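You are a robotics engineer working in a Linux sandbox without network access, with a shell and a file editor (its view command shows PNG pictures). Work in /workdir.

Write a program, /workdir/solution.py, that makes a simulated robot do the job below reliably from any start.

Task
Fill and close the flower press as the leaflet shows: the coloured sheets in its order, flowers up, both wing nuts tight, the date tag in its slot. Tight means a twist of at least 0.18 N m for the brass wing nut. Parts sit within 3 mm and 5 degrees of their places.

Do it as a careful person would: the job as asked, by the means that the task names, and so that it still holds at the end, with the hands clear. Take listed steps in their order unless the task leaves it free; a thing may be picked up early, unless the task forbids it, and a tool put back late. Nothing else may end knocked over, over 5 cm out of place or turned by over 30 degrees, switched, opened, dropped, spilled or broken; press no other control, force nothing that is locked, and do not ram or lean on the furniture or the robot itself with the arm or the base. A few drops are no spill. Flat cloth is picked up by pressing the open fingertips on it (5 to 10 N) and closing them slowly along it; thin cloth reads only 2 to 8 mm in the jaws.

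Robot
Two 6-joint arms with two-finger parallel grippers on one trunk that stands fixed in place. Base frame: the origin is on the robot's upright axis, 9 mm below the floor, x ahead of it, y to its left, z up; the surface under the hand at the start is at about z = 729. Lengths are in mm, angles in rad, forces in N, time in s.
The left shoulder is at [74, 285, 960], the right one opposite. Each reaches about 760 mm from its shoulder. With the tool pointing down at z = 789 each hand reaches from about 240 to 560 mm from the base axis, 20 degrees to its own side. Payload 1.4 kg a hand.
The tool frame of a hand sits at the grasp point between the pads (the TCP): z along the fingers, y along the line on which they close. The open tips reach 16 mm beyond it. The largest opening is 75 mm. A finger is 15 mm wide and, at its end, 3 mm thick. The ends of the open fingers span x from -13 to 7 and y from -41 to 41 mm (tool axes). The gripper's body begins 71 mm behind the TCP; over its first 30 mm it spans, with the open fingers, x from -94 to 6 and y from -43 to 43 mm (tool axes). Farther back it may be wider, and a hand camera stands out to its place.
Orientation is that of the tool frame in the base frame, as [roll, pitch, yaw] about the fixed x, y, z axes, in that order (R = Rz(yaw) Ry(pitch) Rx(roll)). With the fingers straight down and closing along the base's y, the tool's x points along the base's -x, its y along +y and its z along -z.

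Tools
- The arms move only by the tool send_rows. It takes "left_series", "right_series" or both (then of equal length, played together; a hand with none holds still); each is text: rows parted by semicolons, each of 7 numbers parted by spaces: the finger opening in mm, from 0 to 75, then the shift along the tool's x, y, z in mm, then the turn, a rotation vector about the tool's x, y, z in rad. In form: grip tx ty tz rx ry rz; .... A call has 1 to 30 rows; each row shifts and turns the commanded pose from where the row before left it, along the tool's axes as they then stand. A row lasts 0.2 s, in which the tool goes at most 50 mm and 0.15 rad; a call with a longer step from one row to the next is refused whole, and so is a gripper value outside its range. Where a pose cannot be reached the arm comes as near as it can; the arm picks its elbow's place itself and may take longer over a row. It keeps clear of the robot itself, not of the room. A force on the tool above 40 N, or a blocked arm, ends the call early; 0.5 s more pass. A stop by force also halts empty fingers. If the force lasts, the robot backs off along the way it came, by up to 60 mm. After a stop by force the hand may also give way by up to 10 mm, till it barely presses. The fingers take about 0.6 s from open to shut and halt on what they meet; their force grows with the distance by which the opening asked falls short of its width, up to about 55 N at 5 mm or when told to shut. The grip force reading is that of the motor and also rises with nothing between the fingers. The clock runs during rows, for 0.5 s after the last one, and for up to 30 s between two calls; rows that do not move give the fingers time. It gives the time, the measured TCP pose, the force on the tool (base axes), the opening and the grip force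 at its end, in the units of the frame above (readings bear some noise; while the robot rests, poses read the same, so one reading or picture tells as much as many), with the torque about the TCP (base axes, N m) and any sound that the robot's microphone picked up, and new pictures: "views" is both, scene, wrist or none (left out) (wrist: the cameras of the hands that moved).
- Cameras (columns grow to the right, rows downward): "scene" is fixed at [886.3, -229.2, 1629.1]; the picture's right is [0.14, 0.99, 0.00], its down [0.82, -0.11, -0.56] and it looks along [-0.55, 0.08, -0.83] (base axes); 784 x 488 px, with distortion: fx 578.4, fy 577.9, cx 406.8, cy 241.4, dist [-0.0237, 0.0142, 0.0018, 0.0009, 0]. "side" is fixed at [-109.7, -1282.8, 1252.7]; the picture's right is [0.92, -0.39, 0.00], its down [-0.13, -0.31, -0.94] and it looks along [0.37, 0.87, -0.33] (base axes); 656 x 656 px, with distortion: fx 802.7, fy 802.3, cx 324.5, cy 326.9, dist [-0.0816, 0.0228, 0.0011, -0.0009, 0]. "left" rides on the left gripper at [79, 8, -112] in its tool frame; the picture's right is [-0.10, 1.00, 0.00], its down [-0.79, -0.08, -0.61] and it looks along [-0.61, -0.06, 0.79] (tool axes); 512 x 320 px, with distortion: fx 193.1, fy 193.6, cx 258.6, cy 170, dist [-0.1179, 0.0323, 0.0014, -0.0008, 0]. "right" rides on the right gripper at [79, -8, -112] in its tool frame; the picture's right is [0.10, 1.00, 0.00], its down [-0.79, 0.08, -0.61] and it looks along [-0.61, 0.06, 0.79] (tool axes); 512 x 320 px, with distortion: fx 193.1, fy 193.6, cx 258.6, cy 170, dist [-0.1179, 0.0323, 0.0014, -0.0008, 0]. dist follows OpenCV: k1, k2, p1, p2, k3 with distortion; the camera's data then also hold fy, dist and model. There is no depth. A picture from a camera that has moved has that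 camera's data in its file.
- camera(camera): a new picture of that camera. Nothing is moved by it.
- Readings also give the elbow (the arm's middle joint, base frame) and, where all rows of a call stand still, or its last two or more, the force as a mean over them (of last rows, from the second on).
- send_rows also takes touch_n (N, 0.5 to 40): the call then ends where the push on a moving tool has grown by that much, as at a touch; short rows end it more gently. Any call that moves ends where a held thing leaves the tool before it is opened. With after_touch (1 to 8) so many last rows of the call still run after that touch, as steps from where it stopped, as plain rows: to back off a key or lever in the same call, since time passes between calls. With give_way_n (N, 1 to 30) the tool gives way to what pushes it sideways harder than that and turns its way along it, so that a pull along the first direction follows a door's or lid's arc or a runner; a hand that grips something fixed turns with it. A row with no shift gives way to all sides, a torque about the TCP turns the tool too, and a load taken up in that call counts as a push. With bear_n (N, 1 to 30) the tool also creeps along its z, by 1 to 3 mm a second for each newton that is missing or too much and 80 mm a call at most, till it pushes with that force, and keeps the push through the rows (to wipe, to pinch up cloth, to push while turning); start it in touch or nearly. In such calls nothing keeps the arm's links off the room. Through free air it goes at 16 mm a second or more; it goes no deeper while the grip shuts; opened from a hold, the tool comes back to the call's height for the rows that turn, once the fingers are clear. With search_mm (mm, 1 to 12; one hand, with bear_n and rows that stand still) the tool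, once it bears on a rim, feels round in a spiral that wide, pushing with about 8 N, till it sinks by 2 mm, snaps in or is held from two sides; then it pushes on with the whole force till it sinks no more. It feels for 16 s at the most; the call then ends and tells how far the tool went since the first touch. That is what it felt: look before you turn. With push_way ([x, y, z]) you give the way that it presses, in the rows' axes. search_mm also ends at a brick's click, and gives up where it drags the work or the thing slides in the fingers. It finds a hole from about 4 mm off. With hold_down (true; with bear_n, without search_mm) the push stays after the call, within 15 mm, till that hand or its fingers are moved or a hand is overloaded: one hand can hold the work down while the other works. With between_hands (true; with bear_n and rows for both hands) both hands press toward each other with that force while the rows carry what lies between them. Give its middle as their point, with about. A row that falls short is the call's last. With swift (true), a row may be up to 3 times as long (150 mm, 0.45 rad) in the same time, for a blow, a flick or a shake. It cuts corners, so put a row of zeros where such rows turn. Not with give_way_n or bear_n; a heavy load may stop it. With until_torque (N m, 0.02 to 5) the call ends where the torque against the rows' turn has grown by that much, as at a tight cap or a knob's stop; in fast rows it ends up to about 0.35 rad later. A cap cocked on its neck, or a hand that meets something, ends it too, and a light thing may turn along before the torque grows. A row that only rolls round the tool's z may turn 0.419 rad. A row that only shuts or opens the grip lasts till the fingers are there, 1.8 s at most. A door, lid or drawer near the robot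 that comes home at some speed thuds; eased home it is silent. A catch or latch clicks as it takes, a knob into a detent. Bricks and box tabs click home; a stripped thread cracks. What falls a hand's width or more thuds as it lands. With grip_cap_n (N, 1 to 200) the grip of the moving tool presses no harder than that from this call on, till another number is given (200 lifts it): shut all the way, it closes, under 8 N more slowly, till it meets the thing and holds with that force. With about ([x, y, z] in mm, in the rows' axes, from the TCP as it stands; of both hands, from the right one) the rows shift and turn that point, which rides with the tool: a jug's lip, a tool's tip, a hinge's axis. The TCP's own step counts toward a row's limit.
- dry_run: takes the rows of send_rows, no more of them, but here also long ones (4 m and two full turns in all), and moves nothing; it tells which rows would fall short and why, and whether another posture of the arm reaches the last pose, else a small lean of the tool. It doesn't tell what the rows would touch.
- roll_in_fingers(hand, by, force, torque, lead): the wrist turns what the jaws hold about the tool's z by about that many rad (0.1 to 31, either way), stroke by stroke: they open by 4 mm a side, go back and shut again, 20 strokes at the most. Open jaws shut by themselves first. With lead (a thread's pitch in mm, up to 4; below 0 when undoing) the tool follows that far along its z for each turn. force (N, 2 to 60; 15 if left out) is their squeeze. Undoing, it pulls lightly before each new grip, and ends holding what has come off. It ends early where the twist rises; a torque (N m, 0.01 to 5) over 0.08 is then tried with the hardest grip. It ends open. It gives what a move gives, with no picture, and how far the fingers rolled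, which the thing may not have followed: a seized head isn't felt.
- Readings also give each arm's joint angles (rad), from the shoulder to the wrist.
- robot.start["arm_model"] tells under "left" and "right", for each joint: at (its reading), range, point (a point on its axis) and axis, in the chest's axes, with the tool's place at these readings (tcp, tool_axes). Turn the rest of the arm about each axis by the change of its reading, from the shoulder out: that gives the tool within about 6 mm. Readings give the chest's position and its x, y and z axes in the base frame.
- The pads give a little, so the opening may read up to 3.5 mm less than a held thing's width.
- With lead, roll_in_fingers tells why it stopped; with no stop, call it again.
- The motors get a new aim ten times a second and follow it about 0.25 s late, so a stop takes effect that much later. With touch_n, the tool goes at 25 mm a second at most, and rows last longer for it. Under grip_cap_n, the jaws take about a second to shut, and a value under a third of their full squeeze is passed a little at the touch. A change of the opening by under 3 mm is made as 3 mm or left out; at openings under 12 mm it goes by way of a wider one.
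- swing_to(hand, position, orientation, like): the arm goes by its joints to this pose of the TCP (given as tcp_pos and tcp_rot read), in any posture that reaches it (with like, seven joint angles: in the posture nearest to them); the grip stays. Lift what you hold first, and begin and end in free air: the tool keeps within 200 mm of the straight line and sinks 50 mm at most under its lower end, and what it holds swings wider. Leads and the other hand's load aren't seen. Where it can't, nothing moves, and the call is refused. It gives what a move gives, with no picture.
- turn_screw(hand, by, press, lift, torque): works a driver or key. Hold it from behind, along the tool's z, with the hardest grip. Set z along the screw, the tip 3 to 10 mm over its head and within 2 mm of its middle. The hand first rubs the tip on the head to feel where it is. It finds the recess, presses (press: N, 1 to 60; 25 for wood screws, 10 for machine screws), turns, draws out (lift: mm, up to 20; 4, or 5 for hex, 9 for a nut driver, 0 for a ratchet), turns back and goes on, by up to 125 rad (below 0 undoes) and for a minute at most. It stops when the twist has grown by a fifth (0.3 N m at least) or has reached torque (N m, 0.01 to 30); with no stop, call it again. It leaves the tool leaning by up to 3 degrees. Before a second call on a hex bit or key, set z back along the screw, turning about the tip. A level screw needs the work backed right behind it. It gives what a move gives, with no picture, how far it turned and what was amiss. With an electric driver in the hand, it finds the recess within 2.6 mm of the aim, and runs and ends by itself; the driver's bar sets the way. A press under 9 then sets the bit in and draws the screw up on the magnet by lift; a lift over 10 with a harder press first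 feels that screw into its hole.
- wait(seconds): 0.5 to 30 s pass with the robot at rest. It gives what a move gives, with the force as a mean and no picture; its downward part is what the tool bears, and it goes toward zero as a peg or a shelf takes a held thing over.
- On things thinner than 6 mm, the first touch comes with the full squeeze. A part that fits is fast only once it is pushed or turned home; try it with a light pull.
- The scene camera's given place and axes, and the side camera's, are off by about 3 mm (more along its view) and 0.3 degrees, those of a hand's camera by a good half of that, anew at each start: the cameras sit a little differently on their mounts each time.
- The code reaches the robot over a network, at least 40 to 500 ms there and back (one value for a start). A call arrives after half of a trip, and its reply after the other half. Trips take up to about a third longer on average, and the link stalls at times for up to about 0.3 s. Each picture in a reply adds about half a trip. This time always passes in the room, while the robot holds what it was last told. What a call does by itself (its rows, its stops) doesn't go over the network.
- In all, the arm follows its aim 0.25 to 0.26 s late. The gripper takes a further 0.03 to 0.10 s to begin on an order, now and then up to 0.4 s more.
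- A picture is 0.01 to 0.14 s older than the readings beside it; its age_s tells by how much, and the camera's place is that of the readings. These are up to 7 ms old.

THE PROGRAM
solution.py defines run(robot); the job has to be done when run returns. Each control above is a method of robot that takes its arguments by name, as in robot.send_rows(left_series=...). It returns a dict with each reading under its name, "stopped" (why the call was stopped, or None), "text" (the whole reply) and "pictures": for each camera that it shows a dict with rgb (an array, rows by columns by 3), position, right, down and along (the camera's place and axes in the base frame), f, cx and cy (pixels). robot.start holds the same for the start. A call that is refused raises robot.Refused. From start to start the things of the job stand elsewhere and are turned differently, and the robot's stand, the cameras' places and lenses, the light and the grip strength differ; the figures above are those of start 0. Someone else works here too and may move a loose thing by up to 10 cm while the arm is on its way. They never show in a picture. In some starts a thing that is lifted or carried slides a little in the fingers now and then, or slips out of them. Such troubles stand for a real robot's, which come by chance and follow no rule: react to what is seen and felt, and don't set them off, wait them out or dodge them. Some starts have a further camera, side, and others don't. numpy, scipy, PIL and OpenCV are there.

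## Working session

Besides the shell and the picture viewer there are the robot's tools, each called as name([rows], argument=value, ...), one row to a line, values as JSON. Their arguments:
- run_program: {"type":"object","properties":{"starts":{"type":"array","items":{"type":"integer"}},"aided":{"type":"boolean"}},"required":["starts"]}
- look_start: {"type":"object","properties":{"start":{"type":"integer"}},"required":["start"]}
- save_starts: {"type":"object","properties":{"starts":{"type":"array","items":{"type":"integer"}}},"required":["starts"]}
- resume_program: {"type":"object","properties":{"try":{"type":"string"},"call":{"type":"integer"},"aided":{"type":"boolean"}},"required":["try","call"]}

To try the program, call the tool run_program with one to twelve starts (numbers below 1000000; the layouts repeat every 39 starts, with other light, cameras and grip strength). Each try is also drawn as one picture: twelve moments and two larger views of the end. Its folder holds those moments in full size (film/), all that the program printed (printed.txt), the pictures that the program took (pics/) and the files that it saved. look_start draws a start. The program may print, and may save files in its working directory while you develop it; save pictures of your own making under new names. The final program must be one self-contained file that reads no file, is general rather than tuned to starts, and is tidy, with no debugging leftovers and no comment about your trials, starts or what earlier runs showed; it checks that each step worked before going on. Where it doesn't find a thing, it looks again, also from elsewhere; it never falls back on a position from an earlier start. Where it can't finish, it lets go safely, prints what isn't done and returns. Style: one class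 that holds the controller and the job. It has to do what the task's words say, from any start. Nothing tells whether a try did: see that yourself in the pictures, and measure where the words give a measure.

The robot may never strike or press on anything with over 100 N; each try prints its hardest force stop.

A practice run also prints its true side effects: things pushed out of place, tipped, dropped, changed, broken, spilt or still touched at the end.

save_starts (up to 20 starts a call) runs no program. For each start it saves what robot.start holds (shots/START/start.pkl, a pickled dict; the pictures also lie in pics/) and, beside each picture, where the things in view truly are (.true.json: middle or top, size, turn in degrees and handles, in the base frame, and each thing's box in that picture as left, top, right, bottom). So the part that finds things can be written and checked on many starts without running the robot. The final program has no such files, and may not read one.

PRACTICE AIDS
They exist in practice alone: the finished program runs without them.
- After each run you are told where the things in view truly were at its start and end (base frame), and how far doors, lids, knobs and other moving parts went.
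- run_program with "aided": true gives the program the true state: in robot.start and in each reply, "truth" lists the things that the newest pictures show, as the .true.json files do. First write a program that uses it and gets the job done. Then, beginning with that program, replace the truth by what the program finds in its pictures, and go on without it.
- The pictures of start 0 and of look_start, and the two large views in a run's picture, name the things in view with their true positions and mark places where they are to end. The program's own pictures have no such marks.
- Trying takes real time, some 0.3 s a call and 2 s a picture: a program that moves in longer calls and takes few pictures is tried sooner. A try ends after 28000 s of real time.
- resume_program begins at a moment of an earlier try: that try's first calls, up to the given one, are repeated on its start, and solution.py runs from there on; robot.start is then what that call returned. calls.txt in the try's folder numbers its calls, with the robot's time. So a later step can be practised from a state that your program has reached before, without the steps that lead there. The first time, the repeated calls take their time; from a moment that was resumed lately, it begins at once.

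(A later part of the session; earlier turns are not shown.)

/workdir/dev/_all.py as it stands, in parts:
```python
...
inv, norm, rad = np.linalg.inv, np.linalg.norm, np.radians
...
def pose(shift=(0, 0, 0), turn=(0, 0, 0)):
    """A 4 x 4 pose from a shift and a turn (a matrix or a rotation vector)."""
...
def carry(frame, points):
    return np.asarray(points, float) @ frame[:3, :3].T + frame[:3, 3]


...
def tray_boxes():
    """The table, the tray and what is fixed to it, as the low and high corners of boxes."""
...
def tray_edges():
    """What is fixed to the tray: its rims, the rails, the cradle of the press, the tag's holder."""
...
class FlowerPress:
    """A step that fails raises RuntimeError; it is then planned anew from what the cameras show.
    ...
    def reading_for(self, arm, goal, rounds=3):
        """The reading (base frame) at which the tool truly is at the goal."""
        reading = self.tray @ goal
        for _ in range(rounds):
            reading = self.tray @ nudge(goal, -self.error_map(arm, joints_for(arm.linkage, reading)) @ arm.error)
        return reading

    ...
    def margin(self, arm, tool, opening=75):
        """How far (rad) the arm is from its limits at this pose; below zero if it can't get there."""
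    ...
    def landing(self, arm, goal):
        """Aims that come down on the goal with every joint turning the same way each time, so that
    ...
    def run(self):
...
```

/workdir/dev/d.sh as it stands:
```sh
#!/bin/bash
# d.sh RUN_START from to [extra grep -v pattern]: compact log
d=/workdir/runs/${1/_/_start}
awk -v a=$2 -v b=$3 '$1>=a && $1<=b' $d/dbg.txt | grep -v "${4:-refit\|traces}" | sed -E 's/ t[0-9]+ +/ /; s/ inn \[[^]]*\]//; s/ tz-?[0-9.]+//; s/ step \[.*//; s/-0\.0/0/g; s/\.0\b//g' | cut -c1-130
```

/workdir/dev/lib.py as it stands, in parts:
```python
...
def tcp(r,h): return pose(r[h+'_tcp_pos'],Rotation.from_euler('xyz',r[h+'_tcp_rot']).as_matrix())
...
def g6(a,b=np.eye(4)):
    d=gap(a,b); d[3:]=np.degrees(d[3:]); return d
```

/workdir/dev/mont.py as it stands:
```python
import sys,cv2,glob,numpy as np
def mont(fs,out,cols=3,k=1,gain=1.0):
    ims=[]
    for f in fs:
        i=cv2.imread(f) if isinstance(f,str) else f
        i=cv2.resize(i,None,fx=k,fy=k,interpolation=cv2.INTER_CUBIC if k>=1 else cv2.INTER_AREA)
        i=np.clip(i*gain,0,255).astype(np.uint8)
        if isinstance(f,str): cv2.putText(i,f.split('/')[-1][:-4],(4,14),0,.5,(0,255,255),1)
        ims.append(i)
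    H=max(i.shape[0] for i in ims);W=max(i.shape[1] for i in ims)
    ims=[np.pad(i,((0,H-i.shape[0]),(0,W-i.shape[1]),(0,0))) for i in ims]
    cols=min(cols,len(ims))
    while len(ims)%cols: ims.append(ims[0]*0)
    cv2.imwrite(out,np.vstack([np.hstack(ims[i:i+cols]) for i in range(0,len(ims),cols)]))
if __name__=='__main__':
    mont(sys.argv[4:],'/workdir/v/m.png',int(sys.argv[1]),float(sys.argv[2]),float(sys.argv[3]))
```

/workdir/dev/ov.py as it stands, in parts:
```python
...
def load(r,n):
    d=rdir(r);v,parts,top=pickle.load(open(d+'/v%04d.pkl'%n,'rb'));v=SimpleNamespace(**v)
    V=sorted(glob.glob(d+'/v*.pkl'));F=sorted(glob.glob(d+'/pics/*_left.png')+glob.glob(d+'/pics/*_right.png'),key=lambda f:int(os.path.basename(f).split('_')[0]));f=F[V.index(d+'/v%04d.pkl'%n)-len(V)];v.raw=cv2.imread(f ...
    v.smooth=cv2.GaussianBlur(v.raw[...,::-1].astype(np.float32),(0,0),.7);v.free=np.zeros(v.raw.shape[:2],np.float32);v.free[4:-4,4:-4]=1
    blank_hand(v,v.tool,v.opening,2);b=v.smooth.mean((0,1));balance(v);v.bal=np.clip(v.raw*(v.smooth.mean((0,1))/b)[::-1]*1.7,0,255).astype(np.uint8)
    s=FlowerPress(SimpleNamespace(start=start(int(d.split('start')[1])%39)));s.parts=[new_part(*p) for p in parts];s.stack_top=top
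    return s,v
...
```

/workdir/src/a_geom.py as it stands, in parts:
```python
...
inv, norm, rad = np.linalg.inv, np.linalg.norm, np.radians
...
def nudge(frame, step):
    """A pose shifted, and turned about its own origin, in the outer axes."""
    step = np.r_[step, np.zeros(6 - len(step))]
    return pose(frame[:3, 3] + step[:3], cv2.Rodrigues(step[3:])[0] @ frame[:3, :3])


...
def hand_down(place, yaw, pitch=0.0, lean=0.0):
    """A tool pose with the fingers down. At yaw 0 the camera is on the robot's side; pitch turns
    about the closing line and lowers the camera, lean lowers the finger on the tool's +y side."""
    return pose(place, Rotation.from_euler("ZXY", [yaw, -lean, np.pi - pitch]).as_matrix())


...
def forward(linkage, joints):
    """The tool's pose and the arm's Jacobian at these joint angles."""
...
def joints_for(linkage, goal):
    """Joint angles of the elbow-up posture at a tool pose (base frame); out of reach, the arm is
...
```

```bash
cd /workdir; cat dev/rec.py; ls runs/031_start127 | grep -v '^[vs]0\|^[vs]1'; grep -n '^\(384\|405\|427\)\b' runs/031_start127/calls.txt | cut -c1-600; dev/d.sh 031_127 461 536 'traces\|grip' | awk 'NR<200' | tail -42;  dev/d.sh 031_127 560 690 'look\|refit'
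```

```text
# ---- development only
import pickle, time, traceback
np.set_printoptions(precision=2, suppress=True, linewidth=200)
def g6(a, b=np.eye(4)):
    d = gap(a, b); d[3:] = np.degrees(d[3:]); return d
def _strip(r):
    r = dict(r); r['pictures'] = {k: {a: b for a, b in p.items() if a != 'rgb'} for k, p in r.get('pictures', {}).items()}; return r
class Rec:
    def __init__(s, robot):
        s.r = robot; s.start = robot.start; s.Refused = robot.Refused; s.log = [('start', {}, _strip(robot.start))]; s.n = 0; s.spent = 0
    def __getattr__(s, name):
        def call(**kw):
            s.n += 1; t = time.time()
            try: r = getattr(s.r, name)(**kw)
            except s.Refused as e:
                s.log.append((name, kw, str(e))); raise
            s.spent += time.time() - t
            s.log.append((name, kw, _strip(r)))
            if r.get('stopped'): print('  STOP', s.n, r['stopped'])
            return r
        return call
_run = run
def run(robot):
    r = Rec(robot); t = time.time()
    try: globals().get('experiment', _run)(r)
    except Exception: print(traceback.format_exc()[-700:])
    finally:
        pickle.dump(r.log, open('log.pkl', 'wb')); print('calls', r.n, 'real %.0f s, of it robot %.0f s' % (time.time() - t, r.spent))
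calls.txt
dbg.txt
film
film.png
log.pkl
pics
printed.txt
solution.py
384:384 748.8 s send_rows
405:405 796.4 s send_rows
427:427 838.0 s send_rows
461 seated True [-0.5 78 62.5 0 0 -149.7]
461 ===== tighten
464 look l [-5.5 76.8 94.8 30.2 11.5 -0.5] n284 0.98 o44 F [7.1 -3.7 -0.6]
466 look l [-1.4 76.1 87.7 30.3 12.3 0.4] n275 0.98 o44 F [-0.8 -1.1 0.7]
468 look l [0.4 75.6 86 30.5 12.4 0.7] n273 0.98 o44 F [-6.6 4 -0.4]
470 look l [-4.5 77.7 81.3 30.4 11.8 -0.3] n269 0.98 o44 F [-3.2 2.1 -0.7]
470 refit nut [-0.5 78.2 62.9 0 0 31.6] n41 0.65
472 pre-open [0.5 79.2 82.9 -107.9 12.4 0.1] F [-6.3 4 -0.1] T [ 0.01 01  0.04]
476 look l [-2.8 77.5 101.5 73.3 12.1 6.3] n263 0.96 o44.2 F [2.8 -2.2 0.9]
478 look l [-2.3 76.4 84.9 73.7 12 6.2] n250 0.96 o44.2 F [-2.1 2 -0.2]
478 refit nut [-0.7 78.3 62.8 0 0 75.8] n47 0.75
480 pre-open [-0.7 79.7 84.3 -45.3 12 6.2] F [-7.5 4.6 0.6] T [ 0.06 06  0.09]
483 look l [-3.8 78.1 103.5 -43 12.2 -5.7] n256 0.94 o44.2 F [-6.3 5 -0.2]
485 look l [-4 80 83.2 -43.1 11.8 -5.9] n228 0.94 o44.2 F [0.9 -0.6 1.3]
485 refit nut [-0.7 78.3 62.1 0 0 -48.7] n54 0.86
487 pre-open [2 81.3 82.2 -141.4 11.7 -6] F [2.7 -2.3 5.9] T [0.3  0.23 0.05]
491 look l [-5.4 77.4 96.6 32.8 12.1 -0.1] n288 0.98 o44.2 F [4.4 -2.3 -0.2]
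493 look l [-3.5 78.2 81.9 33.2 12 -0.1] n276 0.98 o44.2 F [-3.4 2.3 -1.5]
493 refit nut [-0.7 78.4 61.5 0 0 34] n37 0.59
495 pre-open [1.3 78.4 84.1 -105.1 12.6 0.4] F [-7.8 4 0.5] T [ 0.08 05  0.06]
499 look l [-0.3 76.6 102.7 75.7 11.9 6.4] n256 0.94 o44.2 F [-1 0.1 0.5]
501 look l [-1.7 76 83.8 76.1 11.7 6.3] n242 0.94 o44.2 F [-4.3 2.9 0.2]
501 refit nut [-0.8 78.4 61.3 0 0 74.7] n44 0.70
503 pre-open [-1.3 79.5 82.9 -42.3 12.1 6.2] F [-8.4 3.3 1.4] T [ 0.11 02  0.05]
506 look l [-5.7 78.8 100 -43.4 11.9 -5.9] n251 0.94 o44.2 F [2.1 -2 0.6]
508 look l [-2.7 79.9 84.2 -43.6 12.1 -6.1] n232 0.95 o44.2 F [-3 1.6 1.3]
510 look l [-3.4 81.3 80.1 -43.3 11.9 -6] n223 0.94 o44.2 F [1.5 -2 0.3]
512 look l [-2.2 78.2 83.8 -43.4 12.3 -6.1] n229 0.95 o44.2 F [2 -0.6 0.8]
512 refit nut [-0.8 78.4 61.4 0 0 -46.4] n55 0.87
514 pre-open [0 79.6 82.4 -142 12.7 -5.9] F [-5.9 2.8 2.8] T [02  0.03  0.07]
518 look l [-6.3 75.9 95.1 34.4 23.7 -0.2] n286 0.98 o44.2 F [4.9 -4.4 -0.1]
520 look l [-2.8 76.5 88.1 34.9 24.2 0.5] n281 0.98 o44.2 F [-0.1 0.5 1.5]
522 look l [-2.5 76.4 83.9 34.9 24.1 0.2] n275 0.98 o44.2 F [-0.7 0 1.9]
524 look l [-3.6 76.9 82 35.1 24.1 0.1] n274 0.98 o44.2 F [1 -0.3 2]
524 refit nut [-0.9 78.4 60.6 0 0 35] n47 0.76
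526 pre-open [2.1 80 81.1 -113.2 24.1 0.5] F [-6.2 2 1.4] T [ 0.05 08  0.08]
530 look l [-3.7 76.6 98.3 66.3 23.8 5.9] n274 0.98 o44.2 F [-1 0.9 -0.4]
532 look l [-4.2 73.7 81.7 66.8 23.8 6.4] n264 0.98 o44.2 F [1.7 -1 0.8]
532 refit nut [-0.8 78.4 60.2 0 0 62] n48 0.77
534 pre-open [1.2 82.4 82.1 -90.9 23.3 6.2] F [-6.1 2.9 -0.7] T [0.08 0.05 0.09]
536 ===== nut
536 find nut
561 traces [6.4 84.1 74.3]
564 traces
566 traces [-7.4 286.6 6.3] [-42.2 289.3 4.6]
573 traces
573 traces
578 traces
578 traces
581 traces
583 traces
586 traces [12.6 61.1 57.3] [-9.8 61.9 57.3]
591 traces
591 traces [16.9 78.4 59]
591 recognise True nut [-1 78.9 60 -0.1 0.1 81.4] tilt 0
596 grip 0 29.2 52.6
597 pre-open [-3 80.6 80 -15.6 23.4 -0.2] F [-6 -4.1 3.5] T [ 0.03 02  0.06]
598 grip 44 44.2 0.1
606 grip 0 29 52
607 pre-open [0.3 78.4 80.5 -106.1 12.3 0.1] F [-6.6 3.4 1.9] T [0.09 0.06 0.07]
608 grip 44 44 0
616 grip 0 29.2 51.7
617 pre-open [1.5 81.6 80.4 -88.7 23.6 6.5] F [-6.1 4.1 4.7] T [ 0.1  -0.14  0.09]
618 grip 44 44.2 0
625 grip 0 28.5 52.3
626 pre-open [-2.6 83.4 78.1 -34.3 33.3 0.5] F [-3.7 -4.5 1] T [03 02  0.05]
627 grip 44 44.2 0.1
633 grip 0 29.2 52.1
634 pre-open [-1.8 81 80.3 13.9 24 12] F [-3.7 -4.7 0.8] T [-0.25 06  0.09]
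635 grip 44 44.2 0.1
643 grip 0 29.2 52.2
644 pre-open [0.4 80.3 79.1 -111.2 12.3 -0.2] F [4.6 -4 5.4] T [0.11 0.23 0.03]
645 grip 44 44.2 0.1
651 grip 0 29.2 51.7
652 pre-open [-0.8 80.6 78.3 -46.2 11.7 6] F [-4.5 0.8 1.9] T [ 0.18 -0.16  0.07]
653 grip 44 44.2 0.1
658 grip 0 29 52.1
659 pre-open [0.1 80.2 78.4 -138.6 12.2 -6] F [-6.8 3.1 0.7] T [0.02 0.05 0.04]
660 grip 44 44 0.1
668 grip 0 29.2 51.8
669 pre-open [0.8 80 78.4 -106.9 12.3 0.2] F [-3.9 1.7 -0.1] T [ 0.02 09  0.09]
670 grip 44 44.2 0
676 grip 0 29.2 52.3
683 pre-open [-2.5 79.7 77 -17.8 11.9 6] F [-6.8 2.1 -1.3] T [0.19 0.05 0.36]
684 grip 44 44.2 0.1
684 shift [0 0 20]
686 seated True [-0.3 78.3 56.2 0 0 -19.1]
686 ===== nut
686 approach right nut [-189.2 -112.4 11.3 -0.7 12 0] 44.3 
```

```bash
cd /workdir; cat > dev/t_oor.py <<'E'
from lib import *
import re
for d in sorted(glob.glob('/workdir/runs/'+sys.argv[1]+'*')):
    L=pickle.load(open(d+'/log.pkl','rb'))
    for i,(n,k,r) in enumerate(L):
        if isinstance(r,dict) and 'out of reach' in r.get('text',''):
            h='left' if 'left_series' in k else 'right'
            print(d[-12:],i,len(k[h+'_series'].split(';')),[l for l in r['text'].split('\n') if 'reach' in l],r[h+'_tcp_pos'],r[h+'_tcp_rot'],r[h+'_joint angles'])
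E
cd dev; head -20 lib.py; python3 t_oor.py 031; grep -n '^53[6-9]\|^54[0-6]' ../runs/031_start127/dbg.txt | cut -c1-150; python3 ov.py 031_127 538 540
```

```text
import glob,pickle,json,sys,os
_src=''.join(open(f).read() for f in sorted(glob.glob('/workdir/src/[a-y]_*.py')));open('/workdir/dev/_all.py','w').write(_src)
exec(compile(_src,'/workdir/dev/_all.py','exec'))
np.set_printoptions(precision=2,suppress=True,linewidth=200)
def tcp(r,h): return pose(r[h+'_tcp_pos'],Rotation.from_euler('xyz',r[h+'_tcp_rot']).as_matrix())
def start(s): return pickle.load(open(f'/workdir/shots/{s}/start.pkl','rb'))
def chains(st): return {h:arm_linkage(st['arm_model'][h],pose(st['chest position'],np.transpose(st['chest axes']))) for h in HANDS}
TRAYS=pickle.load(open('/workdir/dev/trays.pkl','rb'))
def g6(a,b=np.eye(4)):
    d=gap(a,b); d[3:]=np.degrees(d[3:]); return d
031_start127 384 25 ["left hand out of reach, approached as far as the arm can: row 17 (row 17: the arm can't take that pose from this posture; short by 13.0 mm and 0.017 rad)"] [492.9, 5.3, 842.9] [-3.095, 0.169, -3.138] [0.569, 1.293, 0.0, 0.298, 1.382, 1.623, 0.565]
031_start127 427 25 ["left hand out of reach, approached as far as the arm can: row 17 (row 17: the arm can't take that pose from this posture; short by 5.0 mm and 0.0 rad)"] [500.4, 0.7, 840.8] [-3.077, 0.199, 3.133] [0.569, 1.283, 0.0, 0.33, 1.325, 1.62, 0.548]
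031_start127 536 22 ['left hand out of reach, approached as far as the arm can: row 17 (row 17: joint 4 at its end (1 is at the shoulder); short by 10.0 mm and 0.017 rad)'] [240.2, 191.8, 1243.0] [3.108, 0.878, 2.583] [0.576, -0.339, 0.0, 1.079, 1.524, 1.618, 0.01]
031_start127 934 27 ['left hand out of reach, approached as far as the arm can: row 2 (row 2: joint 4 at its end (1 is at the shoulder); short by 9.0 mm and 0.017 rad)'] [238.4, 246.7, 1238.9] [-3.129, 0.925, 3.035] [0.503, -0.445, 0.0, 1.178, 1.52, 1.873, 0.246]
963:536 t1064 ===== nut
964:536 t1064 find nut
965:538 t1070  look l [-2.1 95.6 114.5 -88.4 24.6 -0.3] n224 0.88 inn [-1.3 0.1 0.9] o75.0 F [-0.5 0.7 1.2] tz0.04
966:540 t1076  look l [-11.4 76.7 111.1 -0.4 24.6 0.3] n332 0.98 inn [-0.8 0.2 0.2] o75.0 F [-5.9 3.6 0.1] tz0.02
967:540 t1076   traces
968:540 t1076   traces
969:542 t1081   traces
970:543 t1081   traces
971:546 t1089  look r [-141.7 -119.9 120.7 90.0 0.5 0.6] n280 0.97 inn [-1.4 -0.1 -1.4] o75.0 F [-0.9 0.4 1.0] tz-0.04
972:546 t1089   traces
```

View /workdir/v/m.png

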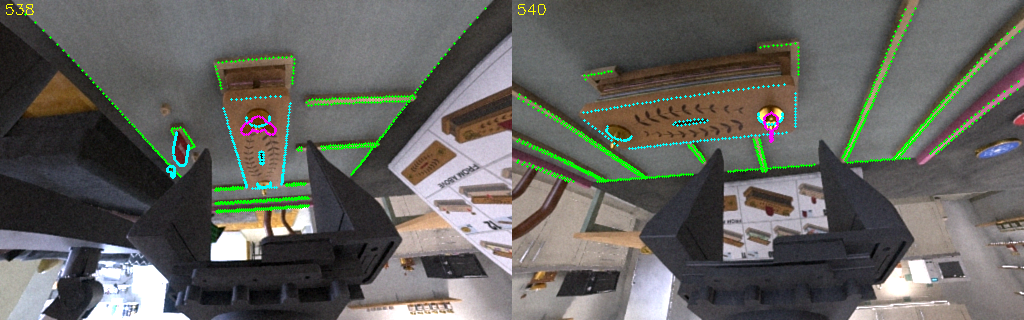

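```bash
cd /workdir/dev; cat >> lib.py <<'E'
def state(run,n):
    d=glob.glob('/workdir/runs/'+run.replace('_','_start')+'*')[0]
    s=FlowerPress.__new__(FlowerPress);vars(s).update(pickle.load(open(d+'/s%04d.pkl'%n,'rb')));s.fixed,s.boxes=tray_edges(),tray_boxes();return s
E
cat > x.py <<'E'
from lib import *
s=state('031_127',391);a=s.arms[0]
print(a.lead, a.error[:6],a.error[6:12],a.error[12:18],a.error[18:]);print(a.linkage.limits.T)
for z in (97,111,119):
  T=hand_down((-1.9,78,z),0,rad(12))
  print(z,s.margin(a,T),[joints_for(a.linkage,s.reading_for(a,T,k))[2].round(2) for k in (0,1,2,3)],joints_for(a.linkage,nudge(s.reading_for(a,T),a.lead)))
T=hand_down((-1.9,78,111),0,rad(12))
for aim in s.landing(a,T): j=joints_for(a.linkage,aim);print(aim[:3,3],j,g6(forward(a.linkage,j)[0],aim)[:3])
E
python3 x.py; grep -n "def joints_for" -A22 ../src/a_geom.py
```

```text
[ 6.28 -3.97 -3.34 -0.01 -0.02 -0.01] [0.   0.01 0.01 0.02 0.01 0.  ] [-1.6  -0.35  0.2   0.   -0.   -0.01] [ 7.77 -3.86  0.6   0.   -0.02 -0.  ] [ 0.    0.    0.    0.01 -0.02  0.14  0.    0.    0.  ]
[[-2.58 -1.54  0.03 -1.54  0.03 -2.06]
 [ 3.02  2.06  3.05  1.54  3.11  2.06]]
97 0.08141510780460065 [np.float64(0.59), np.float64(0.69), np.float64(0.69), np.float64(0.69)] [0.58 1.15 0.67 1.1  1.66 0.56]
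111 0.0625723011229068 [np.float64(0.52), np.float64(0.64), np.float64(0.64), np.float64(0.64)] [0.58 1.15 0.61 1.15 1.66 0.56]
119 0.04951348593266882 [np.float64(0.46), np.float64(0.6), np.float64(0.59), np.float64(0.6)] [0.58 1.15 0.57 1.19 1.66 0.56]
[501.16  -5.13 863.86] [0.59 1.13 0.54 1.21 1.68 0.59] [ 0.01  0.01 -0.  ]
[501.16  -5.13 863.86] [0.59 1.13 0.54 1.21 1.68 0.59] [ 0.01  0.01 -0.  ]
[503.57   0.78 859.96] [0.58 1.13 0.55 1.2  1.66 0.56] [ 0.01  0.01 -0.  ]
[502.57   1.44 851.96] [0.58 1.14 0.58 1.18 1.66 0.56] [ 0.01  0.01 -0.  ]
[501.73   1.98 845.3 ] [0.58 1.14 0.59 1.17 1.66 0.56] [ 0.01  0.01 -0.  ]
[501.13   2.37 840.5 ] [0.58 1.15 0.6  1.16 1.66 0.56] [ 0.01  0.01 -0.  ]
[500.73   2.64 837.3 ] [0.58 1.15 0.61 1.15 1.66 0.56] [ 0.01  0.01 -0.  ]
[500.73   2.64 837.3 ] [0.58 1.15 0.61 1.15 1.66 0.56] [ 0.01  0.01 -0.  ]
[500.73   2.64 837.3 ] [0.58 1.15 0.61 1.15 1.66 0.56] [ 0.01  0.01 -0.  ]
105:def joints_for(linkage, goal):
106-    """Joint angles of the elbow-up posture at a tool pose (base frame); out of reach, the arm is
107-    straight. The three middle axes are parallel and the last two meet in the wrist."""
108-    axes, points = linkage.axes, linkage.points
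109-    spin = lambda k, angle: cv2.Rodrigues(axes[k] * angle)[0]
110-    angle = lambda k, a, b: np.arctan2(np.linalg.det([axes[k], a, b]), a @ b - (a @ axes[k]) * (b @ axes[k]))
111-    whole = goal @ inv(linkage.tool)
112-    wrist = points[5] + axes[5] * ((points[4] - points[5]) @ axes[5])
113-    out = carry(whole, wrist) - points[0]
114-    heading = angle(0, wrist - points[0], out)
115-    out, turn = spin(0, -heading) @ out + points[0], spin(0, -heading) @ whole[:3, :3]
116-    aside = np.arcsin(np.clip(axes[1] @ turn @ axes[5], -1, 1)) - np.arcsin(axes[1] @ axes[5])
117-    aside *= np.sign(np.linalg.det([axes[4], axes[5], axes[1]]))
118-    pitch = angle(1, spin(4, aside) @ axes[5], turn @ axes[5])
119-    roll = angle(5, axes[4], spin(4, -aside) @ spin(1, -pitch) @ turn @ axes[4])
120-    links = np.array([points[2] - points[1], points[3] - points[2],
121-                      out - spin(1, pitch) @ (wrist - points[3]) - points[1]])
122-    upper, fore, span = links - np.outer(links @ axes[1], axes[1])
123-    bent = angle(1, upper, fore)
124-    cosine = (span @ span - upper @ upper - fore @ fore) / (2 * norm(upper) * norm(fore))
125-    elbow = np.sign(bent) * np.arccos(np.clip(cosine, -1, 1)) - bent
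126-    shoulder = angle(1, upper + spin(1, elbow) @ fore, span)
127-    middle = np.array([shoulder, elbow, pitch - shoulder - elbow]) * np.sign(axes[1:4] @ axes[1])
```

```bash
cd /workdir/dev; cat > x.py <<'E'
from lib import *
s=state('031_127',391);a=s.arms[0]
for e in (0.1,.2,.24,.3,.45,.6,.7,.8,.9,1.0):
    T=forward(a.linkage,np.array([0,1.2,e,1.7-e,1.57,0]))[0];P=a.linkage.points
    w=carry(T@inv(a.linkage.tool),P[3]);print(e,norm(w-P[1]))
L=pickle.load(open('/workdir/runs/031_start127/log.pkl','rb'))
for i in (382,384,427):
  r=L[i][2];print(joints_for(a.linkage,tcp(r,'left')),r['left_joint angles'])
print(L[384][2]['text'][:600])
s=state('031_127',371);a=s.arms[0];T=hand_down((-1.9,78,111),0,rad(12));print(s.margin(a,T),a.lead)
aim=a.aim
for i in range(372,385):
    k=L[i][1]
    if 'left_series' in k:
        for row in k['left_series'].split(';'):
            v=np.array(row.split(),float);aim=aim@pose(v[1:4],v[4:])
            if i==384: print(aim[:3,3],joints_for(a.linkage,aim))
        print(i,g6(aim,tcp(L[i][2],'left')))
E
python3 x.py
```

```text
0.1 517.2603058133514
0.2 518.4722944736371
0.24 518.5946850555212
0.3 518.3897615748879
0.45 515.8400746582125
0.6 510.3933227433873
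0.7 505.1671797664115
0.8 498.67988396825774
0.9 490.9477097034564
1.0 481.9900584695686
[0.61 0.47 2.15 0.31 1.66 0.53] [0.611, 0.475, 0.0, 2.147, 0.309, 1.658, 0.532]
[0.57 1.28 0.32 1.37 1.62 0.56] [0.569, 1.293, 0.0, 0.298, 1.382, 1.623, 0.565]
[0.57 1.28 0.33 1.32 1.62 0.55] [0.569, 1.283, 0.0, 0.33, 1.325, 1.62, 0.548]
t: 748.8
left_tcp_pos: [492.9, 5.3, 842.9]
left_tcp_rot: [-3.095, 0.169, -3.138]
left_contact_force: [-2.6, 1.1, 1.2]
left_torque: [0.0, -0.03, -0.1]
left_opening: 29.5
left_grasp_force: 19.0
left_joint angles: [0.569, 1.293, 0.0, 0.298, 1.382, 1.623, 0.565]
left_elbow: [291.0, 151.9, 1032.1]
left hand out of reach, approached as far as the arm can: row 17 (row 17: the arm can't take that pose from this posture; short by 13.0 mm and 0.017 rad)
right_tcp_pos: [245.3, -370.6, 1238.2]
right_tcp_rot: [3.141, 0.923, 2.768]
right_contact_force: [-0.2, -0.3, 1.5]
right_torque: [0.01, -0.08, -0.05]
ri
0.05934189269291092 [-2.27 -1.79 -2.92 -0.    0.   -0.01]
373 [-2.16 -0.57 -3.48 -0.06 -0.01 -0.54]
375 [-2.07 -1.89 -2.47 -0.16  0.07 -0.43]
377 [-1.41 -0.83 -2.44 -0.1   0.06 -0.64]
379 [-2.18 -0.24 -2.96 -0.11  0.06 -0.64]
380 [-1.68  0.36 -2.06 -0.22  0.07 -0.32]
382 [-1.39 -0.4   0.5  -0.1   0.06 -0.41]
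[322.89 104.88 777.04] [0.61 0.45 2.14 0.34 1.65 0.53]
[322.88 104.77 785.57] [0.61 0.42 2.13 0.37 1.65 0.53]
[322.9  104.84 791.35] [0.61 0.41 2.13 0.4  1.65 0.53]
[322.97 105.18 818.03] [0.61 0.34 2.09 0.5  1.65 0.53]
[323.04 105.51 844.7 ] [0.61 0.28 2.04 0.6  1.65 0.53]
[346.32  90.35 850.92] [0.61 0.37 1.89 0.67 1.65 0.53]
[368.42  76.31 855.66] [0.6  0.46 1.74 0.74 1.65 0.53]
[389.18  63.51 858.94] [0.6  0.55 1.59 0.81 1.64 0.53]
[408.42  52.   860.79] [0.59 0.64 1.44 0.88 1.64 0.54]
[426.    41.87 861.26] [0.59 0.73 1.29 0.95 1.63 0.54]
[441.75  33.18 860.4 ] [0.58 0.81 1.14 1.01 1.63 0.54]
[455.56  25.96 858.28] [0.58 0.9  0.99 1.08 1.63 0.55]
[467.28  20.27 854.98] [0.57 0.99 0.84 1.15 1.62 0.55]
[476.8   16.13 850.59] [0.57 1.08 0.69 1.22 1.62 0.55]
[484.02  13.55 845.21] [0.56 1.17 0.54 1.29 1.61 0.56]
[484.09  13.37 834.89] [0.56 1.16 0.6  1.24 1.61 0.56]
[493.92  -0.46 847.32] [0.58 1.32 0.24 1.43 1.63 0.59]
[493.92  -0.46 847.32] [0.58 1.32 0.24 1.43 1.63 0.59]
[496.69   5.01 845.67] [0.56 1.32 0.24 1.43 1.61 0.56]
[496.51   5.12 841.86] [0.56 1.33 0.24 1.43 1.61 0.56]
[496.37   5.21 838.68] [0.56 1.33 0.24 1.42 1.61 0.56]
[496.26   5.28 836.39] [0.56 1.34 0.24 1.42 1.61 0.56]
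[496.2    5.32 834.86] [0.56 1.34 0.24 1.42 1.61 0.56]
[496.2    5.32 834.86] [0.56 1.34 0.24 1.42 1.61 0.56]
[496.2    5.32 834.86] [0.56 1.34 0.24 1.42 1.61 0.56]
384 [ 3.3   0.02 -8.04  0.35  1.35 -0.24]
```

```bash
cd /workdir; dev/d.sh 031_127 863 890 'traces'; echo ...; dev/d.sh 031_127 891 1130 'traces\|refit\|look\|shift'
```

```text
863 look l [-2.8 81.1 90 -29.6 11.7 -0.2] n264 0.93 o44.5 F [0.5 -0.4 -1.6]
863 refit nut [-0.1 78.1 55.7 -0.1 -0.3 -25.6] n38 0.75
863 refit nut [-0.4 78.3 56.2 0 0 -25.6] n38 0.75
863 seated True [-0.4 78.3 56.2 0 0 -25.6]
863 ===== tag
863 approach right tag [-113 2.4 46.4 -90 -12 0] 18 
866 look r [-106.8 -6.1 77 -89.8 -11.5 -0.5] n215 0.96 o18.2 F [0.7 0.3 1]
866 refit tag [-113.2 0 0 0 0 0.1] n27 1.00
866 refitW tag [-113.9 -0.1 0 0 0 0.2] n26 1.00
868 look r [-114.3 2.2 64 -89.8 -12 -0.3] n191 0.94 o18.2 F [-0.1 0.2 2.7]
868 refit tag [-113.5 0 0 0 0 0.1] n39 0.97
868 refitW tag [-113.9 1 0 0 0 1] n36 0.91
868 shift [0 0 -17.6]
870 grip 0 3 51.9
871 look r [-114.1 1.7 46.6 -89.7 -12 -0.2] n174 0.94 o3 F [-2.1 -0.8 1.8]
871 shift [0 0 20]
873 look r [-114.7 1.5 61.8 -89.7 -11.9 -0.1] n193 0.95 o3 F [-0.8 0.2 -1.5]
873 refitW tag [-114.6 -1.1 15 0 -0.1 0.3] n16 0.89
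873 insert [0 2.4 99.6 -90 -12 0]
875 look r [-0.9 4.8 118.2 -89.9 -12 -0.2] n249 0.98 o3 F [0.4 0.6 1.7]
875 refitW tag [-0.8 1.1 71.2 0 -0.2 0.1] n10 0.63
875 refit top [-0.8 0.7 41.2 0 0 0.1] n71 0.96
877 look r [-0.2 3.6 104.5 -90 -11.8 0] n251 0.97 o3 F [-1.8 -0.9 0.9]
877 refitW tag [-0.4 0.6 57.6 -0.1 0.1 0.1] n13 0.82
877 refit top [-0.7 0.7 41.2 0 0 0.1] n70 0.95
877 sink tag 8.5 [0.4 -0.1 4.4 0.3 -0.1 4.5]
877 shift [0 0 -13]
879 look r [0.1 3.2 92.6 -90 -12 0.3] n254 0.98 o3 F [0.3 0.5 4.4]
879 refitW tag [-0.2 0.3 45.8 0 0.3 0] n7 0.96
879 !! sink the tag doesn't lie in the fingers as it should
879 !! insert the tag doesn't lie in the fingers as it should
879 !! advance the tag doesn't lie in the fingers as it should
881 look r [-112.4 0.8 69.5 -89.8 -12.2 -0.1] n201 0.93 o3 F [0.1 0.5 1.4]
883 look r [-113.2 3 58.7 -89.8 -11.8 0.2] n186 0.93 o3 F [-0.3 0.1 1.1]
883 shift [0 0 -11.4]
884 pre-open [-112.9 3.6 47.6 -89.7 -11.8 0.3] F [0.1 -0.8 1.7] T [06  0.05 03]
885 grip 13 13 0.1
885 shift [0 0 20]
886 ===== tag
886 find tag
889 look r [-113.5 11.2 60.7 90 0.5 0.3] n163 0.91 o74.5 F [-1.5 -0.7 1.7]
...
892 recognise False tag [-113.2 0.6 0.8 -0.1 0.4 0.3] tilt 0
894 recognise False tag [-113.2 0.6 0.8 -0.1 0.4 0.3] tilt 0
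898 recognise False tag [-113.2 0.6 0.8 -0.1 0.4 0.3] tilt 0
901 recognise False tag [-113.2 0.6 0.8 -0.1 0.4 0.3] tilt 0
905 recognise False tag [-113.2 0.6 0.8 -0.1 0.4 0.3] tilt 0
908 recognise False tag [-113.2 0.6 0.8 -0.1 0.4 0.3] tilt 0
928 recognise False tag [-113.2 0.6 0.8 -0.1 0.4 0.3] tilt 0
930 recognise False tag [-113.2 0.6 0.8 -0.1 0.4 0.3] tilt 0
943 recognise True tag [-117 5.5 -5.5 4 2.2 -2.4] tilt 5
946 recognise False tag [-117 5.5 -5.5 4 2.2 -2.4] tilt 5
946 approach right tag [-115.3 -0.1 41.5 87.7 12 -2.3] 18 
948 !! approach the tag isn't where it was
948 !! advance the tag isn't where it was
948 ===== tag
948 find tag
953 recognise False tag [-117 5.5 -5.5 4 2.2 -2.4] tilt 5
956 recognise False tag [-117 5.5 -5.5 4 2.2 -2.4] tilt 5
960 recognise False tag [-117 5.5 -5.5 4 2.2 -2.4] tilt 5
962 recognise False tag [-117 5.5 -5.5 4 2.2 -2.4] tilt 5
967 recognise True tag [-111.6 -0.9 2.9 -0.6 3.5 1.1] tilt 4
969 recognise False tag [-111.6 -0.9 2.9 -0.6 3.5 1.1] tilt 4
969 approach right tag [-108.8 2 49.2 -88.9 -12 3.5] 18 
978 grip 0 3 52.2
981 !! advance the tag doesn't lie in the fingers as it should
986 pre-open [-108.9 3 57.3 -89.3 -13 4.2] F [-1.8 -5.1 20] T [-0.65  0.03 02]
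987 grip 13 13 0.1
988 ===== tag
988 find tag
993 recognise True tag [-104.9 0 2.7 -2.5 89.8 -1.5] tilt 90
995 recognise True tag [-105 -0.1 2.5 -2 89.5 -0.9] tilt 90
995 approach right tag [-71.9 0.8 17.9 0.7 12 1.8] 48 
1003 grip 0 33 35.5
1008 pre-open [-72.1 -240.8 18.6 30.3 11.8 0.1] F [0 0 1.1] T [04  0.06 03]
1009 grip 43 43 0.1
1010 ===== tag
1010 find tag
1016 recognise False tag [-100.7 -257.5 3.3 -23.7 87.4 23.7] tilt 90
1018 recognise False tag [-100.7 -257.5 3.3 -23.7 87.4 23.7] tilt 90
1023 recognise True tag [-99 -256.8 2.8 -22.9 89.1 24.4] tilt 91
1025 recognise True tag [-99 -256.7 3.1 -22.9 88.9 24.4] tilt 91
1025 approach right tag [-66.5 -238.2 16.6 30.1 -24 -1.2] 48 
1031 grip 0 33 35.3
1034 insert [-14.1 0 90.4 0 66.9 0]
1039 sink tag 8.5 [0 0.3 3.2 0 0.3 3.4]
1043 sunk False [14.6 3.9 0.3 14.1 3.9 -0.2] F [-1.9 -1.3 7]
1049 sink tag 8.5 [-0.2 0.2 3.8 -0.1 0.2 3.9]
1053 sunk True [3.6 1 -7.3 4 1 -7.5] F [-3 0.1 5.3]
1054 pre-open [-10.5 1.7 80.4 1.1 69.7 -0.6] F [-3.1 -0.2 5.5] T [01  0.09  0.1 ]
1055 grip 48 48 0.1
1057 seated False [3.1 1.8 44.4 0.1 1.4 1.3]
1059 seated False [3.1 1.8 44.4 0.1 1.4 1.3]
1062 seated False [3.1 1.8 44.4 0.1 1.4 1.3]
1062 ===== tag
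1062 find tag
1067 recognise False tag [3.1 1.8 44.4 0.1 1.4 1.3] tilt 1
1069 recognise False tag [3.1 1.8 44.4 0.1 1.4 1.3] tilt 1
1074 recognise False tag [3.1 1.8 44.4 0.1 1.4 1.3] tilt 1
1076 recognise False tag [3.1 1.8 44.4 0.1 1.4 1.3] tilt 1
1081 recognise True tag [-5.7 1.8 89.3 1.6 171.9 -0.4] tilt 172
1083 recognise False tag [-5.7 1.8 89.3 1.6 171.9 -0.4] tilt 172
1083 approach right tag [-4.9 1.7 70.8 -1.1 34 0.2] 48 
1091 grip 0 33 35.2
1096 pre-open [-77.7 -240.7 21 60.2 -34 0] F [-4.4 -1.5 1.5] T [07  0.04  0.01]
1097 grip 43 43 0.2
1098 ===== tag
1098 find tag
1104 recognise True tag [-87.7 -259.5 2.2 -46.2 79.9 46.6] tilt 89
1106 recognise True tag [-87.7 -259.1 2.6 -47 82.2 45.7] tilt 91
1106 approach right tag [-68.6 -226.9 15.8 59.4 -24 0.2] 42 
1114 grip 0 33 35.3
1117 insert [-14.1 0 90.3 0 67.4 0]
1122 sink tag 8.5 [0 0.2 4.5 0 0.2 4.5]
1124 sunk True [1.7 1 -8.6 1.9 1.1 -8.6] F [-3.6 -2.1 4.5]
1125 pre-open [-13.5 1.6 79.6 0.9 67.7 0] F [-4.2 -2.2 4.2] T [03  0.07 03]
1126 grip 42 42 0.1
1128 seated True [-0.4 1.5 44.2 0 0 0.6]
```

```bash
cd /workdir/dev; cat zz.py; python3 zz.py 031_127 tag 50 3 875 879 889 892 1016 1057 1059 1128
```

```text
# zz.py RUN kind r k n...: zoom on a part, raw and with overlay
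from ov import *
a=sys.argv[1:];r,k=int(a[2]),int(a[3]);A=[];B=[]
for n in map(int,a[4:]):
    s,v=load(a[0],n);p=min((p for p in s.parts if p.kind==a[1]),key=lambda p:norm(p.pose[:3,3]-v.tool[:3,3]));c=project(v,carry(p.pose,(0,0,p.high[2]*.3)))
    B.append(draw(s,v,k,(*c,r)));s.fixed=s.fixed[:1];im=draw(s,v,k,(*c,r),[]);cv2.putText(im,str(n),(4,14),0,.5,(0,255,255),1);A.append(im)
mont(A+B,'/workdir/v/m.png',len(A))
```

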